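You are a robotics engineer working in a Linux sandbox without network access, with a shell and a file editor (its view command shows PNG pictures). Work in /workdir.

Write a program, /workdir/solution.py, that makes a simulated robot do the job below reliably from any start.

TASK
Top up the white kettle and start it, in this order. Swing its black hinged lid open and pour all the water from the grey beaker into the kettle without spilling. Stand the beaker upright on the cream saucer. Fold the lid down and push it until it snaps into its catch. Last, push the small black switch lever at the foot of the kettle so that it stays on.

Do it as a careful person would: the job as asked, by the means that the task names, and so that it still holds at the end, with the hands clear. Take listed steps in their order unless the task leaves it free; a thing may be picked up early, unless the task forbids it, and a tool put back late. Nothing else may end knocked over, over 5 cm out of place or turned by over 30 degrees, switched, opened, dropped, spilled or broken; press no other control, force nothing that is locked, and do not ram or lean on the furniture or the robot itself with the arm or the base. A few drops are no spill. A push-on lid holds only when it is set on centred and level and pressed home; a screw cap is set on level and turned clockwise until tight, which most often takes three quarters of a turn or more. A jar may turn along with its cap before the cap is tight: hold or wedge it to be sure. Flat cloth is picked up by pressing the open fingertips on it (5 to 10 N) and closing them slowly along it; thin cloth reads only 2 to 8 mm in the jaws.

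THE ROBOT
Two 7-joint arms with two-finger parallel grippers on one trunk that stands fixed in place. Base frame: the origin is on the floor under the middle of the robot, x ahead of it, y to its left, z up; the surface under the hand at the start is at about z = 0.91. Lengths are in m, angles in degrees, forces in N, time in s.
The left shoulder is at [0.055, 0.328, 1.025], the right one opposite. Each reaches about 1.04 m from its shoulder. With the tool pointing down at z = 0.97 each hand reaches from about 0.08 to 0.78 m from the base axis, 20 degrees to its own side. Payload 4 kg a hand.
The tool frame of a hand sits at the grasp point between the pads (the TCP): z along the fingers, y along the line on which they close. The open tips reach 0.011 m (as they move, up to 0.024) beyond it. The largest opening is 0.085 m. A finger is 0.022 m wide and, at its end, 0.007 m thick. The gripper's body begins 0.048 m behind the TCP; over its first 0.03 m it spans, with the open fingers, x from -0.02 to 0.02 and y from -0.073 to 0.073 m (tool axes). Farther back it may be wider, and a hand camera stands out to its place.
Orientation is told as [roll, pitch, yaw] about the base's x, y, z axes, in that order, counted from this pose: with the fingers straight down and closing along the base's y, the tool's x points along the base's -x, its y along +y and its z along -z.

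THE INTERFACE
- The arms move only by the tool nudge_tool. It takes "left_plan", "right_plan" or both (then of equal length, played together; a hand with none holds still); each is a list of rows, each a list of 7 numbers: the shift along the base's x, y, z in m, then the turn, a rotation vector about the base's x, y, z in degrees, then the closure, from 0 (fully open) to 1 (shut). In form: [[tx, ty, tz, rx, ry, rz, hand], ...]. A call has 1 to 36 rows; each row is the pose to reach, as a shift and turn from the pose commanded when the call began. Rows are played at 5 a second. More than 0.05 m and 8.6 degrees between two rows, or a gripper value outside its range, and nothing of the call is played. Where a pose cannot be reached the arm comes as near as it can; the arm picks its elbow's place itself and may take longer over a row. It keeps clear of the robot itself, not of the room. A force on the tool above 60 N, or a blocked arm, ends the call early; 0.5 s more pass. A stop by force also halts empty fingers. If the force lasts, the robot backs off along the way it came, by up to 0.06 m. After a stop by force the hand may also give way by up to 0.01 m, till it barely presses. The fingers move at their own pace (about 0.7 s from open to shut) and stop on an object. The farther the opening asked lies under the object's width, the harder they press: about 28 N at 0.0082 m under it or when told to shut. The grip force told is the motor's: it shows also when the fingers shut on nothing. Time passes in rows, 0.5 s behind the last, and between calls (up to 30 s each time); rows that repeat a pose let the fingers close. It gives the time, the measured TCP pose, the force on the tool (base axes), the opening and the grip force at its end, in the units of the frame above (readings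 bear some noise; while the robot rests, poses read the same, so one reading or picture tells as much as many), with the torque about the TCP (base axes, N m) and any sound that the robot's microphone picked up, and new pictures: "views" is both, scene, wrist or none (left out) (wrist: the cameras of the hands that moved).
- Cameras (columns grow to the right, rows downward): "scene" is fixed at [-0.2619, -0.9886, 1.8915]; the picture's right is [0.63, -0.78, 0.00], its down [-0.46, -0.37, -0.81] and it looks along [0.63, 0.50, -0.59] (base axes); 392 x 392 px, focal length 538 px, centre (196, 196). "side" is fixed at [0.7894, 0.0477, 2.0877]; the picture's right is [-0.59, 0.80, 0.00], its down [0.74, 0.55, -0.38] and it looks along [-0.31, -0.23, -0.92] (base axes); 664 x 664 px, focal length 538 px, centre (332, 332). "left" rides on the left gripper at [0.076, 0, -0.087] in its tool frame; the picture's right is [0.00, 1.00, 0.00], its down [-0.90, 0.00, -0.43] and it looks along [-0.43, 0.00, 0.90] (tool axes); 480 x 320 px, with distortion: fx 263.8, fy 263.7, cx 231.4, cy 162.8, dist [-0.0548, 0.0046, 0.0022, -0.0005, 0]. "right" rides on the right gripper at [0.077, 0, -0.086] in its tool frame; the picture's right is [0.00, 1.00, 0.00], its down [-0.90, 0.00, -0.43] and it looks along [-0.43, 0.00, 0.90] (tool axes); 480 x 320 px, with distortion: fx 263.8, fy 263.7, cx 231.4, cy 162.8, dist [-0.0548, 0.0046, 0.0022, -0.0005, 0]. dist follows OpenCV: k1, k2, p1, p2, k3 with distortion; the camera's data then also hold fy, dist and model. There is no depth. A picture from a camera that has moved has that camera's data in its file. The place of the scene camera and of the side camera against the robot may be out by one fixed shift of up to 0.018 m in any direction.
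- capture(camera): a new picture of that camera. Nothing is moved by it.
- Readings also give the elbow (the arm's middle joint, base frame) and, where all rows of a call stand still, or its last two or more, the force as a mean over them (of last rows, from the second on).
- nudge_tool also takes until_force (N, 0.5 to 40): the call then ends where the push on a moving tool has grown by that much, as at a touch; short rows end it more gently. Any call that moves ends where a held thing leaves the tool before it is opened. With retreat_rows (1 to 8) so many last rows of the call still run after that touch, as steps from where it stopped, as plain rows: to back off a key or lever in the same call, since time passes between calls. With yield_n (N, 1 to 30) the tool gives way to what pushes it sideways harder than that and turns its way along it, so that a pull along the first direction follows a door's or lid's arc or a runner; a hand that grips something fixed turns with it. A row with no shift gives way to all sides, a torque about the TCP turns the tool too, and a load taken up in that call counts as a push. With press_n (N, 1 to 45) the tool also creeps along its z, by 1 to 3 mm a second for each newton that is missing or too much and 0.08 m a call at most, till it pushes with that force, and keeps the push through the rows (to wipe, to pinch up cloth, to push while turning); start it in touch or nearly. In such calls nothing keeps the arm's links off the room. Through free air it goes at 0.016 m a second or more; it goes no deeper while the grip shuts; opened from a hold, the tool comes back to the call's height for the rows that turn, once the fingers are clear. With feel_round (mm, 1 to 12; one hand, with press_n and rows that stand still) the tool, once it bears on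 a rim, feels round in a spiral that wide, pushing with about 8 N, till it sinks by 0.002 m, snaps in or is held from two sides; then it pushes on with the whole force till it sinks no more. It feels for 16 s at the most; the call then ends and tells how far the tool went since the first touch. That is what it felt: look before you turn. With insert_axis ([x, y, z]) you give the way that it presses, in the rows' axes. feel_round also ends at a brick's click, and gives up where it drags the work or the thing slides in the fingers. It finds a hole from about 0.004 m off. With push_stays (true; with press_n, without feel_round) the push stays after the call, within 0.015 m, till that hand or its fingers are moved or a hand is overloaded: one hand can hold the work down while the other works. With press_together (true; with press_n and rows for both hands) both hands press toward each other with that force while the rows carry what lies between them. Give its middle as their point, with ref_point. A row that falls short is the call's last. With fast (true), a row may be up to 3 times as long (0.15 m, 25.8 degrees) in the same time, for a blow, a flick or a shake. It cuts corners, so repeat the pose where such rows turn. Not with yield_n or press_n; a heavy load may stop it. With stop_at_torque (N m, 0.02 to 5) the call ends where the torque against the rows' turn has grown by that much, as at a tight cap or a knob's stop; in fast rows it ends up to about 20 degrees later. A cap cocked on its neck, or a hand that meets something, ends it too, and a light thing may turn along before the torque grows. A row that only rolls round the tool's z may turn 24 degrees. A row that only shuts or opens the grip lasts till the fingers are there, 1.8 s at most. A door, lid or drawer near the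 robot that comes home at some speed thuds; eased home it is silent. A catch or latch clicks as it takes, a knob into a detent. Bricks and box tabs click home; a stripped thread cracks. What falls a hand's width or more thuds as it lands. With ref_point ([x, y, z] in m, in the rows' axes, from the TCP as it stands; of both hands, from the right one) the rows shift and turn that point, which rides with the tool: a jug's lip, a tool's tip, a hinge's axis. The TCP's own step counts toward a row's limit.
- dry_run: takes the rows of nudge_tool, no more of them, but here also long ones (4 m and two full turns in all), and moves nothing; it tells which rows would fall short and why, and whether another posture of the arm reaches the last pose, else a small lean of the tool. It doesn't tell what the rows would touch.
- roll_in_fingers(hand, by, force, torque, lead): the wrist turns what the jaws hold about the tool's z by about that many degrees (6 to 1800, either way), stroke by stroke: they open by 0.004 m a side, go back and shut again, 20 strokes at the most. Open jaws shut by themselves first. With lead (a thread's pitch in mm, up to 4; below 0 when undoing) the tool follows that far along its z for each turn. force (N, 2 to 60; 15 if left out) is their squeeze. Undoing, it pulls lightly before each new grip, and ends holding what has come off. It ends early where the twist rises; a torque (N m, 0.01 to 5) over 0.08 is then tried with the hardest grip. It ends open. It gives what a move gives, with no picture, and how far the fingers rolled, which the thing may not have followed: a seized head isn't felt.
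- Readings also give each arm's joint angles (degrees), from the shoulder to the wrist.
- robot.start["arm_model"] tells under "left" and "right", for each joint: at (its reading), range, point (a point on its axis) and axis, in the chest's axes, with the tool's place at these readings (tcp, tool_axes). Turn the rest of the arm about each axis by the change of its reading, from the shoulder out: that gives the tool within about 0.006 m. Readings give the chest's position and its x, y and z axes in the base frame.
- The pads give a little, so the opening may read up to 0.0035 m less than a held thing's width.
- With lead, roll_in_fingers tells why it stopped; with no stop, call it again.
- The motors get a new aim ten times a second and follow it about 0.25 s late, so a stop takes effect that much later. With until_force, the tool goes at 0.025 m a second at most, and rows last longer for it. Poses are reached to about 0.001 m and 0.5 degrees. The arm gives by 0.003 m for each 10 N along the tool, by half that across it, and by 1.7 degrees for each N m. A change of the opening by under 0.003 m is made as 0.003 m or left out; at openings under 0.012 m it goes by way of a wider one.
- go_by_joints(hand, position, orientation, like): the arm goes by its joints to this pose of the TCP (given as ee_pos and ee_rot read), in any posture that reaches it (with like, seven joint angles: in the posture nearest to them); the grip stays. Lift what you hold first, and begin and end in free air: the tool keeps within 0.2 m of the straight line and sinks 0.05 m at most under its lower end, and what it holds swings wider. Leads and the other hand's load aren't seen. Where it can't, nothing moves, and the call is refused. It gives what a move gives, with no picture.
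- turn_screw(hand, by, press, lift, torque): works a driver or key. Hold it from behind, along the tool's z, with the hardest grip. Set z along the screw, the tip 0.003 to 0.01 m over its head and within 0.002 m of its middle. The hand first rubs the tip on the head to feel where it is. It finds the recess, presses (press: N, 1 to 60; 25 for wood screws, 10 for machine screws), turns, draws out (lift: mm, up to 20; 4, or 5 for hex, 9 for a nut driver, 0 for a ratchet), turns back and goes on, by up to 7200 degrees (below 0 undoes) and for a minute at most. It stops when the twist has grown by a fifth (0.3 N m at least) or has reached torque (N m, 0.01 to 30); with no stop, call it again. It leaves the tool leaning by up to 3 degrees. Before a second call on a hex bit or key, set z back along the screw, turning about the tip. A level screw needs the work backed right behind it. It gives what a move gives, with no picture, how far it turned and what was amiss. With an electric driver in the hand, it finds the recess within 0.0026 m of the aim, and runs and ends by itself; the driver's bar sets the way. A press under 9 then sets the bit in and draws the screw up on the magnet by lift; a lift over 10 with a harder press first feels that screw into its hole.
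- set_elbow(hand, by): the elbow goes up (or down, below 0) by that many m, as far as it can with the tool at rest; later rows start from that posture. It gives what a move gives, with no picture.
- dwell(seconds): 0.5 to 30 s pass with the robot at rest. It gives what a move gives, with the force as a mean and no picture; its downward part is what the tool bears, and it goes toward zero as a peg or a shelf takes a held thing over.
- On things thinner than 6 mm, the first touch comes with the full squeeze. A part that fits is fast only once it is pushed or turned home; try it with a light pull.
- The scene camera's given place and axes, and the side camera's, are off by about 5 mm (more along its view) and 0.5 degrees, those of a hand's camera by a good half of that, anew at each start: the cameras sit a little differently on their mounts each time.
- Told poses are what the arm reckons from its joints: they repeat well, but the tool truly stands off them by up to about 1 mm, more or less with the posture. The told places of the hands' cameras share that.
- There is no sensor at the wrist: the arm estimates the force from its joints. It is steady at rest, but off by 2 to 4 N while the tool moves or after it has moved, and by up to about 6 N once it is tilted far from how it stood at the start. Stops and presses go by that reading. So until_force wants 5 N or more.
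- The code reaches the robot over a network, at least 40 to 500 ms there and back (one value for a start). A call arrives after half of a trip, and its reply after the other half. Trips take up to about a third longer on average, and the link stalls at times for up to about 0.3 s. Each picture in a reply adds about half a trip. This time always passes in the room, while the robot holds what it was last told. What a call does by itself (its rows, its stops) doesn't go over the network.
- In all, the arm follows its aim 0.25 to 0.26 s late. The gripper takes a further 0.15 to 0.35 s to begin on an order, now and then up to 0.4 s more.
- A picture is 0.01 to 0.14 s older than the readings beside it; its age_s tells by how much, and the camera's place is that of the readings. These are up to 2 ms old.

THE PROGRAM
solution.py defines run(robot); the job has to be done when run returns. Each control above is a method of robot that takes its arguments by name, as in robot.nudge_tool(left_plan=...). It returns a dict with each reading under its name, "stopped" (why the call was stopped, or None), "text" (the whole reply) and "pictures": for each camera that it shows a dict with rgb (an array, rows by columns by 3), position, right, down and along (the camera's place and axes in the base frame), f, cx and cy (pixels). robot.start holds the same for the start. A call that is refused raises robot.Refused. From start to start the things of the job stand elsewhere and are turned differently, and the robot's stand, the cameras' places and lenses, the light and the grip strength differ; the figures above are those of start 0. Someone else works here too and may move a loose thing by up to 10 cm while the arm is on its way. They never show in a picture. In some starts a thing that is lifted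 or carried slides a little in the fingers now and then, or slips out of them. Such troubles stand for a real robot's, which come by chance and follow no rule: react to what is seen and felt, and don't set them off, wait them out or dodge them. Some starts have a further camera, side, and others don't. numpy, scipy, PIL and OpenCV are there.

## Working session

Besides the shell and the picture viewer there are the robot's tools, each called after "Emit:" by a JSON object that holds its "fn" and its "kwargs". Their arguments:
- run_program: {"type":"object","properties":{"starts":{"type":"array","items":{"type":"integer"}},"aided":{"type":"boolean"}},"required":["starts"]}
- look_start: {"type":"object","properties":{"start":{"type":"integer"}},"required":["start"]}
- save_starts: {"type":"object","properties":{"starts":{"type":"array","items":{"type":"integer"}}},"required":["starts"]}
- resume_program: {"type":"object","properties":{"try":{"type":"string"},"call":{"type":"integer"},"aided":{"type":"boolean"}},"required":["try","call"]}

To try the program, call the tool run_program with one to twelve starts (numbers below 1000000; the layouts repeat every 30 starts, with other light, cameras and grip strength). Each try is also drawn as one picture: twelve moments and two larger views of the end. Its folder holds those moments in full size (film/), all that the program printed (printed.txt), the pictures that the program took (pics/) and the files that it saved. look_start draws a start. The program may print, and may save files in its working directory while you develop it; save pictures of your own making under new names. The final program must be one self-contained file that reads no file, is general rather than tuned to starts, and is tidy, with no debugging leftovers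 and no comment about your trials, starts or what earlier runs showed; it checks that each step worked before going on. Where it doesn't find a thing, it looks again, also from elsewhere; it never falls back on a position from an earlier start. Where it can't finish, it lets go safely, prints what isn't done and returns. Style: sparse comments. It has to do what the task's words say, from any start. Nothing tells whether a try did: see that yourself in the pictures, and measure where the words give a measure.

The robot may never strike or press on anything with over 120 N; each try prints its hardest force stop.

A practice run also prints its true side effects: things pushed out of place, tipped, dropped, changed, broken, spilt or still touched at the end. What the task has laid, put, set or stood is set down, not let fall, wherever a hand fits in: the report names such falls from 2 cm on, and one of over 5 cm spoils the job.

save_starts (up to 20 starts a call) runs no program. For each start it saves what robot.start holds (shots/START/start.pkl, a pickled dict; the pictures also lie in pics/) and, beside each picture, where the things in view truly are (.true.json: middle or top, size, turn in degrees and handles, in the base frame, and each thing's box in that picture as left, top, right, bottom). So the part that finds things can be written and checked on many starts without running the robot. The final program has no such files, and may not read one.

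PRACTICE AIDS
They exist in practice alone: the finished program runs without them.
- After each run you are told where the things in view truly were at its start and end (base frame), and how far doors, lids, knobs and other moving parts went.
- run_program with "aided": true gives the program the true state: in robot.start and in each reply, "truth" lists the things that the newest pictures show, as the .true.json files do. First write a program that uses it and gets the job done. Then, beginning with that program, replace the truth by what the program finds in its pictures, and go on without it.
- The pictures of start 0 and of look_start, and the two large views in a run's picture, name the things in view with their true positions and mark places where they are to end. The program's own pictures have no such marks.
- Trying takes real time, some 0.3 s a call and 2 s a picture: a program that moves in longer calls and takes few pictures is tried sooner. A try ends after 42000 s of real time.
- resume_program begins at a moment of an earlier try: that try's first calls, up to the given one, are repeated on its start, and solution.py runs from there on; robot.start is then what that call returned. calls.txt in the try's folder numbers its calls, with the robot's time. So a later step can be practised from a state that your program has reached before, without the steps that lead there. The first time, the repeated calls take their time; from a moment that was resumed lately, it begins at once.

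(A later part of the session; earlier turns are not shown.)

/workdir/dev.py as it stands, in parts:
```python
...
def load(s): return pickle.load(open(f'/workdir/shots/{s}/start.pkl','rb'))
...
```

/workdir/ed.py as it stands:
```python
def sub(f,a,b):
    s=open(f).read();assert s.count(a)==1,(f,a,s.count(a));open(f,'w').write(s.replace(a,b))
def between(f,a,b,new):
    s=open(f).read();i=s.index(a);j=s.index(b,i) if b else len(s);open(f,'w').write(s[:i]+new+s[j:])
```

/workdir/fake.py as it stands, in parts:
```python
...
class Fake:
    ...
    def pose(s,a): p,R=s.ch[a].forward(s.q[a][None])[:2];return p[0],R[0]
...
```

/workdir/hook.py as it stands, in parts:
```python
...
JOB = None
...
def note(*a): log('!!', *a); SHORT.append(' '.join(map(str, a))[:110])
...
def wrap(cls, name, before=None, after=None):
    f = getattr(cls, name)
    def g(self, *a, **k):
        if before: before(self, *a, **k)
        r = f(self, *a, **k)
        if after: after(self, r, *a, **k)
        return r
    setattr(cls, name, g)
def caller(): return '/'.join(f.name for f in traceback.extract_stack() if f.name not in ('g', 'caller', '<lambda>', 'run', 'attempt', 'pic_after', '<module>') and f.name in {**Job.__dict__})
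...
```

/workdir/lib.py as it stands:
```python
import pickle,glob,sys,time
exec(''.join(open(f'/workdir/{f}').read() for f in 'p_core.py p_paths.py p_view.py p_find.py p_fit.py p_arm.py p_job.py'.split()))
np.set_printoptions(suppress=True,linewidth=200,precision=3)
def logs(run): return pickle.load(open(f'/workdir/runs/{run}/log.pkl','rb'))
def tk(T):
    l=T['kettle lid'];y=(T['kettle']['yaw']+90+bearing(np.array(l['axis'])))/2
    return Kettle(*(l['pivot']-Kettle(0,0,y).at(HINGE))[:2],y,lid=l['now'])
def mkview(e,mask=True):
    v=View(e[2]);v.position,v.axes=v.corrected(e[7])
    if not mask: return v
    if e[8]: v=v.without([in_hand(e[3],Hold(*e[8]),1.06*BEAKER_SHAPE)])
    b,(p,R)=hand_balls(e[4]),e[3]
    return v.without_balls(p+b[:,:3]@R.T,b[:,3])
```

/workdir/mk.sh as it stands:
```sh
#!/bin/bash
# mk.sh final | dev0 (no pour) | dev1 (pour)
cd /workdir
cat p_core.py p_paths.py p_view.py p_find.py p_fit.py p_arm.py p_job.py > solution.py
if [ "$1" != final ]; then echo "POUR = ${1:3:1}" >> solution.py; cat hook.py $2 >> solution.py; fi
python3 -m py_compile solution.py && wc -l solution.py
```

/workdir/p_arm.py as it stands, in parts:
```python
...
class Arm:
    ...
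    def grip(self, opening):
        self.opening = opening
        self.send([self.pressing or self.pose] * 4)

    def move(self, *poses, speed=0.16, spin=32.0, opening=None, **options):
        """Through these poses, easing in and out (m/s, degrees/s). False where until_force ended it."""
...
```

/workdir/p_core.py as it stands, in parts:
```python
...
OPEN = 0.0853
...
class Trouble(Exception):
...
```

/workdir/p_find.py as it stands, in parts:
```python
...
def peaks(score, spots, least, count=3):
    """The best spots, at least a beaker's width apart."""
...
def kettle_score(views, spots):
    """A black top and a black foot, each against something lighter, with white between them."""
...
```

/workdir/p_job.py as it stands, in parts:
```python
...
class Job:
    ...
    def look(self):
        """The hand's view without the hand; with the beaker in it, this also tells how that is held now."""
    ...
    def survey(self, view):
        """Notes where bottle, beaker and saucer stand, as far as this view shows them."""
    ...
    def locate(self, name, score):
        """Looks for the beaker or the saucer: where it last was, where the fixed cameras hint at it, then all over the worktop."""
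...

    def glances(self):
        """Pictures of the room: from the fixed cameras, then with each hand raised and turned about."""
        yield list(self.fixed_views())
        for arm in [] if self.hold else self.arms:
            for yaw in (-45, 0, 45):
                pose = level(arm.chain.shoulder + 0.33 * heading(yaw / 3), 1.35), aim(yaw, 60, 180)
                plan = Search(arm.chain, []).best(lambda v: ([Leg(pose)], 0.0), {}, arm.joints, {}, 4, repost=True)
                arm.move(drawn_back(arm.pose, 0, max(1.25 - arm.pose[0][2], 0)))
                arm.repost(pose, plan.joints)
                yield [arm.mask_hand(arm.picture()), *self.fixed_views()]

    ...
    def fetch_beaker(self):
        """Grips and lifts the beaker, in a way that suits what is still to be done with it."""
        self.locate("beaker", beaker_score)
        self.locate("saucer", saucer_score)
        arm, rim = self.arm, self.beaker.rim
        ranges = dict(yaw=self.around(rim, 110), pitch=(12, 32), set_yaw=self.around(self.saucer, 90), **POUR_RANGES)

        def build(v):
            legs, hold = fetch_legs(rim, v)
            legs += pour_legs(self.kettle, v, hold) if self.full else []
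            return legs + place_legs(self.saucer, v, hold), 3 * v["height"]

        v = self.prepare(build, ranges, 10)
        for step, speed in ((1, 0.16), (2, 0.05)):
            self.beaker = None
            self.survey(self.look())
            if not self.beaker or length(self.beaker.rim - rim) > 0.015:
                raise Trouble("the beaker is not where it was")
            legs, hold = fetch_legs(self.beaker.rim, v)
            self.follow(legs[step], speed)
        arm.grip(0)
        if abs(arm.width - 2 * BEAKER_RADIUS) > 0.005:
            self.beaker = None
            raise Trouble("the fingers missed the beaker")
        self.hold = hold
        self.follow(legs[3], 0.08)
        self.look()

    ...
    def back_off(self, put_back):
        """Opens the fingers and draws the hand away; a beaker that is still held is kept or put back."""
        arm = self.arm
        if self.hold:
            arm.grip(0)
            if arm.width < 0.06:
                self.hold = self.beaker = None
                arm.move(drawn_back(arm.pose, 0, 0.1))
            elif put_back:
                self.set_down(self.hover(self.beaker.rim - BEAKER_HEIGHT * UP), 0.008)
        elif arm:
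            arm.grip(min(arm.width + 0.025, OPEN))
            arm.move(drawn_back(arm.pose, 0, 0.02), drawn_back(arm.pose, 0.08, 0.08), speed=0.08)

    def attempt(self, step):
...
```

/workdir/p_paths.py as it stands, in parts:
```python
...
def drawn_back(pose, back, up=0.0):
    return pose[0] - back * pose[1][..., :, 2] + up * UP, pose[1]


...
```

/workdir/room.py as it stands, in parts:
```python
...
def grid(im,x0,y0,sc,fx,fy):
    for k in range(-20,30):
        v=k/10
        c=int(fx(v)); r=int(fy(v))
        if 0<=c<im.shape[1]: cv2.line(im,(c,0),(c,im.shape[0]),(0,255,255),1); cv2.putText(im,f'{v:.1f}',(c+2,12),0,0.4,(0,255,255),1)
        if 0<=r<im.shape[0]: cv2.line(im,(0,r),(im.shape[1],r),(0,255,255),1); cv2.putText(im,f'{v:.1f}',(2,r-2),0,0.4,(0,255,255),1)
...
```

```bash
cd /workdir && cat > e15.py <<'E'
from ed import *
sub('p_job.py','''    def glances(self):''','''    def locate_anew(self, name, score):
        setattr(self, name, None)
        self.survey(self.look())
        self.locate(name, score)

    def glances(self):''')
sub('p_job.py','''        self.locate("beaker", beaker_score)
        self.locate("saucer", saucer_score)
        arm, rim''','''        self.locate_anew("beaker", beaker_score)
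        self.locate("saucer", saucer_score)
        arm, rim''')
sub('p_job.py','''        self.beaker = None
        self.survey(self.look())
        self.locate("beaker", beaker_score)
        self.saucer = None
        self.survey(self.look())
        self.locate("saucer", saucer_score)
        self.survey(self.look())
''','''        self.locate_anew("beaker", beaker_score)
        self.locate_anew("saucer", saucer_score)
        self.survey(self.look())
''')
sub('p_job.py','''            arm.move(drawn_back(arm.pose, 0, 0.02), drawn_back(arm.pose, 0.08, 0.08), speed=0.08)
''','''            clear = arm.pose[0] + arm.pose[1] @ [0.015, 0, -0.008], arm.pose[1]
            arm.move(clear, drawn_back(clear, 0.07, 0.06), speed=0.08)
''')
E
python3 e15.py; python3 - <<'E'
import glob,pickle
print({int(p.split('/')[1]):len(pickle.load(open(p,'rb'))['pictures']) for p in glob.glob('shots/*/start.pkl')}.items().__iter__().__class__)
d={int(p.split('/')[1]):len(pickle.load(open(p,'rb'))['pictures']) for p in glob.glob('shots/*/start.pkl')}
print(len(d),'without side:',sorted(k for k in d if d[k]<4))
E
cat > faultB.py <<'E'

DONE = set(); FR = None
def once(tag):
    global FR
    if FR is None: FR = np.random.default_rng(int(np.asarray(JOB.robot.start['pictures']['scene']['rgb']).sum()))
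    if tag in DONE: return False
    DONE.add(tag); return True
_fo = Job.follow
def fo(j, leg, speed=0.16):
    a = j.arm
    if j.hold and caller().endswith('fetch_beaker'):
        if once('out'):
            a.move(drawn_back(a.pose, 0, 0.01)); a.grip(OPEN); a.move(drawn_back(a.pose, 0, 0.05)); a.grip(0); note('INJECT slip out', a.width)
            raise Trouble('left the tool')
        if once('slide'):
            a.move(drawn_back(a.pose, 0, FR.uniform(0.008, 0.014))); a.grip(0.08); a.grip(0); note('INJECT slide')
    return _fo(j, leg, speed)
Job.follow = fo
def _hv(j, r, spot):
    a = j.arm
    if 'stand_beaker' in caller() and once('drop'):
        a.move(drawn_back(a.pose, 0, -0.013)); a.grip(OPEN); a.move(drawn_back(a.pose, 0, 0.05)); a.grip(0); note('INJECT drop', a.width)
        raise Trouble('left the tool')
wrap(Job, 'hover', after=_hv)
_fv = Job.fixed_views
def fv(j):
    j.robot.start['pictures'].pop('side', None)
    if once('blind'): note('INJECT blind'); return iter([])
    return _fv(j)
Job.fixed_views = fv
E
cat > t23.py <<'E'
from lib import *
print(list(peaks(lambda spots: kettle_score([], spots), grid([0.6, 0], 0.9, 0.012), 1.1, 1)))
E
python3 t23.py
```

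```text
<class 'dict_itemiterator'>
30 without side: []Traceback (most recent call last):
  File "/workdir/t23.py", line 2, in <module>
    print(list(peaks(lambda spots: kettle_score([], spots), grid([0.6, 0], 0.9, 0.012), 1.1, 1)))
          ~~~~^^^^^^^^^^^^^^^^^^^^^^^^^^^^^^^^^^^^^^^^^^^^^^^^^^^^^^^^^^^^^^^^^^^^^^^^^^^^^^^^^^
  File "<string>", line 620, in peaks
AttributeError: 'float' object has no attribute 'max'
```

```bash
cd /workdir && python3 - <<'E'
from ed import *
sub('faultB.py',"note('INJECT blind'); return iter([])","note('INJECT blind'); vs = list(_fv(j)); [v.free.fill(0) for v in vs]; return iter(vs)")
E
export OMP_NUM_THREADS=1 OPENBLAS_NUM_THREADS=1; python3 fake.py 1 10; ./mk.sh dev0 faultB.py
```

```text
10 OK t31 rep 4 pry_l:0.49strai(54) fetch:0.52 pour:0.55 switc:0.52
1596 solution.py
```

Emit:
{"fn": "run_program", "kwargs": {"starts": [40,43], "aided": true}}

```text
start 40: the program ran to its end; ended at 323 s after 128 calls; force stops 0; side effects: none; picture: runs/025_start40/film.png
truly, at the start (base frame, m): kettle lid middle [0.76, -0.527, 1.125], turned to -0.0 degrees (shut 0.0, open 82.0); ceramic beaker middle [0.566, -0.629, 0.958], turned 146.0 degrees; kettle middle [0.74, -0.547, 1.024], turned -135.0 degrees; saucer middle [0.595, -0.306, 0.92], turned 131.0 degrees; kettle switch middle [0.655, -0.496, 0.948], turned to 0.0 degrees (shut 0.0, open 14.0); handkerchief middle [0.314, 0.431, 0.88], its own corners [[0.32, 0.295, 0.88], [0.447, 0.433, 0.88], [0.31, 0.561, 0.881], [0.183, 0.424, 0.881]], 100% lying open; linen napkin middle [0.513, 0.23, 0.88], its own corners [[0.513, 0.032, 0.88], [0.711, 0.23, 0.88], [0.513, 0.428, 0.88], [0.315, 0.23, 0.88]], 100% lying open; ironing board middle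 [0.527, 0.216, 0.439], turned 135.0 degrees; top drawer middle [0.554, -0.459, 0.78], slid to 0.0 (shut 0.0, open 0.475); iron plug middle [0.805, 0.239, 1.08], turned -45.0 degrees
truly, at the end (base frame, m): kettle lid middle [0.761, -0.525, 1.125], turned to -0.0 degrees (shut 0.0, open 82.0); ceramic beaker middle [0.598, -0.305, 0.964], turned -174.0 degrees; kettle middle [0.741, -0.545, 1.024], turned -133.0 degrees; saucer middle [0.595, -0.306, 0.92], turned 130.0 degrees; kettle switch middle [0.656, -0.496, 0.939], turned to 14.0 degrees (shut 0.0, open 14.0); lid middle [0.651, -0.721, 1.12], turned -135.0 degrees; water bottle middle [0.651, -0.721, 1.016], turned -135.0 degrees; tea box middle [0.655, -0.652, 1.473], turned -138.0 degrees; tea box middle [0.756, -0.552, 1.473], turned -135.0 degrees; kettle base middle [0.762, -0.525, 0.921], turned -135.0 degrees; tea box middle [0.555, -0.752, 1.473], turned -136.0 degrees; top drawer middle [0.554, -0.459, 0.78], slid to 0.0 (shut 0.0, open 0.475); tea box middle [0.855, -0.452, 1.473], turned -134.0 degrees; kettle plug middle [0.932, -0.607, 1.1], turned -135.0 degrees; kettle cord middle [0.894, -0.592, 0.961]
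truly, parts that move: kettle lid turns from 0 (shut) to 82 (open) degrees: -0 at the start, -0 to 82 on the way, -0 at the end; kettle switch turns from 0 (shut) to 14 (open) degrees: 0 at the start, 0 to 14 on the way, 14 at the end; top drawer slides from 0 (shut) to 475 (open) mm: 0 at the start, 0 to 0 on the way, 0 at the end; tap spout turns from 0 (shut) to 60 (open) degrees: 0 at the start, 0 to 0 on the way, 0 at the end; second drawer slides from 0 (shut) to 475 (open) mm: 0 at the start, 0 to 0 on the way, 0 at the end; tap lever turns from 0 (shut) to 40 (open) degrees: 0 at the start, 0 to 0 on the way, 0 at the end; iron heat dial turns from 0 (shut) to 270 (open) degrees: 0 at the start, 0 to 0 on the way, 0 at the end
Done: the kettle is topped up, shut and on, and the beaker stands on the saucer.
clock | 322.5 | real 565 | INJECT blind | INJECT slip out 0.0 | TROUBLE left the tool @ pour/fetch_beaker | INJECT slide | INJECT drop 0.0 | TROUBLE left the tool @ stand_beaker

start 43: the program ran to its end; ended at 333 s after 132 calls; force stops 0; side effects: none; picture: runs/025_start43/film.png
truly, at the start (base frame, m): kettle lid middle [0.796, -0.563, 1.125], turned to -0.0 degrees (shut 0.0, open 82.0); ceramic beaker middle [0.429, -0.366, 0.958], turned 106.0 degrees; kettle middle [0.775, -0.582, 1.024], turned -135.0 degrees; saucer middle [0.659, -0.42, 0.92], turned 149.0 degrees; kettle switch middle [0.69, -0.531, 0.948], turned to 0.0 degrees (shut 0.0, open 14.0); handkerchief middle [0.349, 0.396, 0.88], its own corners [[0.355, 0.26, 0.88], [0.483, 0.398, 0.88], [0.345, 0.526, 0.881], [0.218, 0.389, 0.881]], 100% lying open; linen napkin middle [0.548, 0.194, 0.88], its own corners [[0.548, -0.004, 0.88], [0.746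, 0.194, 0.88], [0.548, 0.392, 0.88], [0.35, 0.194, 0.88]], 100% lying open; ironing board middle [0.562, 0.18, 0.439], turned 135.0 degrees; top drawer middle [0.589, -0.494, 0.78], slid to 0.0 (shut 0.0, open 0.475)
truly, at the end (base frame, m): kettle lid middle [0.796, -0.561, 1.125], turned to -0.0 degrees (shut 0.0, open 82.0); ceramic beaker middle [0.66, -0.427, 0.964], turned -6.0 degrees; kettle middle [0.776, -0.58, 1.024], turned -134.0 degrees; saucer middle [0.659, -0.42, 0.92], turned 149.0 degrees; kettle switch middle [0.691, -0.531, 0.939], turned to 14.0 degrees (shut 0.0, open 14.0); lid middle [0.686, -0.757, 1.12], turned -135.0 degrees; water bottle middle [0.686, -0.757, 1.016], turned -135.0 degrees; kettle base middle [0.798, -0.56, 0.921], turned -135.0 degrees; tea box middle [0.691, -0.687, 1.473], turned -138.0 degrees; tea box middle [0.59, -0.788, 1.473], turned -136.0 degrees; top drawer middle [0.589, -0.494, 0.78], slid to 0.0 (shut 0.0, open 0.475); tea box middle [0.791, -0.587, 1.473], turned -135.0 degrees; kettle plug middle [0.967, -0.642, 1.1], turned -135.0 degrees; kettle cord middle [0.929, -0.628, 0.961]; tap spout middle [0.418, -0.981, 1.182], turned to 0.0 degrees (shut 0.0, open 60.0)
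truly, parts that move: kettle lid turns from 0 (shut) to 82 (open) degrees: -0 at the start, -0 to 81.9 on the way, -0 at the end; kettle switch turns from 0 (shut) to 14 (open) degrees: 0 at the start, 0 to 14 on the way, 14 at the end; top drawer slides from 0 (shut) to 475 (open) mm: 0 at the start, 0 to 0 on the way, 0 at the end; tap spout turns from 0 (shut) to 60 (open) degrees: 0 at the start, 0 to 0 on the way, 0 at the end; iron heat dial turns from 0 (shut) to 270 (open) degrees: 0 at the start, 0 to 0 on the way, 0 at the end; second drawer slides from 0 (shut) to 475 (open) mm: 0 at the start, 0 to 0 on the way, 0 at the end
Done: the kettle is topped up, shut and on, and the beaker stands on the saucer.
clock | 332.8 | real 631 | INJECT blind | INJECT slip out 0.0 | TROUBLE left the tool @ pour/fetch_beaker | INJECT slide | INJECT drop 0.0 | TROUBLE left the tool @ stand_beaker
```

```bash
cd /workdir && for r in runs/025*; do grep "hold share\|INJECT\|saucer under" $r/out.txt | cut -c1-110; done; ./mk.sh dev1
```

```text
   0.0 !! INJECT blind
 145.6 !! INJECT slip out 0.0
 195.1 !! INJECT slide
 197.6     hold share 0.36 rim [22.4  0.1 -2.7] tilt 0.5 err [-0.2  1.1  0.2] true tilt 0
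 204.6     hold share 0.37 rim [21.8 -0.4 -2.5] tilt 0.1 err [-0.2  0.7  0.4] true tilt 1
 208.1     hold share 0.36 rim [22.3  0.1 -3.3] tilt 0.1 err [-0.6  0.8  0.6] true tilt 0
 208.1     hold share 0.36 rim [22.5  0.2 -3.5] tilt 0.1 err [-0.7  0.8 -0.2] true tilt 0
 217.6     hold share 0.39 rim [22.1 -0.1 -3.2] tilt 35.2 err [-0.3  0.5  0.7] true tilt 35
 222.5     hold share 0.36 rim [22.2 -0.1 -2.7] tilt 0.3 err [ 0.  -0.1 -0.3] true tilt 1
 232.7 !! INJECT drop 0.0
   0.0 !! INJECT blind
 157.3 !! INJECT slip out 0.0
 209.1 !! INJECT slide
 211.7     hold share 0.34 rim [ 18.5  -0.3 -11. ] tilt 13.6 err [-0.4 -3.   4.2] true tilt 1
 219.5     hold share 0.34 rim [19.4 -0.4  1.4] tilt 13.6 err [-0.   0.2  1.1] true tilt 14
 223.3     hold share 0.35 rim [19.2 -0.4  1.9] tilt 0.6 err [0.6 0.8 0.9] true tilt 0
 223.3     hold share 0.35 rim [19.7 -0.5  1.9] tilt 0.6 err [0.8 0.8 1.4] true tilt 0
 232.8     hold share 0.37 rim [19.5 -0.3  1.4] tilt 34.3 err [0.8 0.7 1.2] true tilt 35
 237.6     hold share 0.37 rim [19.5  0.   1.8] tilt 0.6 err [1.3 1.7 0.9] true tilt 1
 247.9 !! INJECT drop 0.0
1566 solution.py
```

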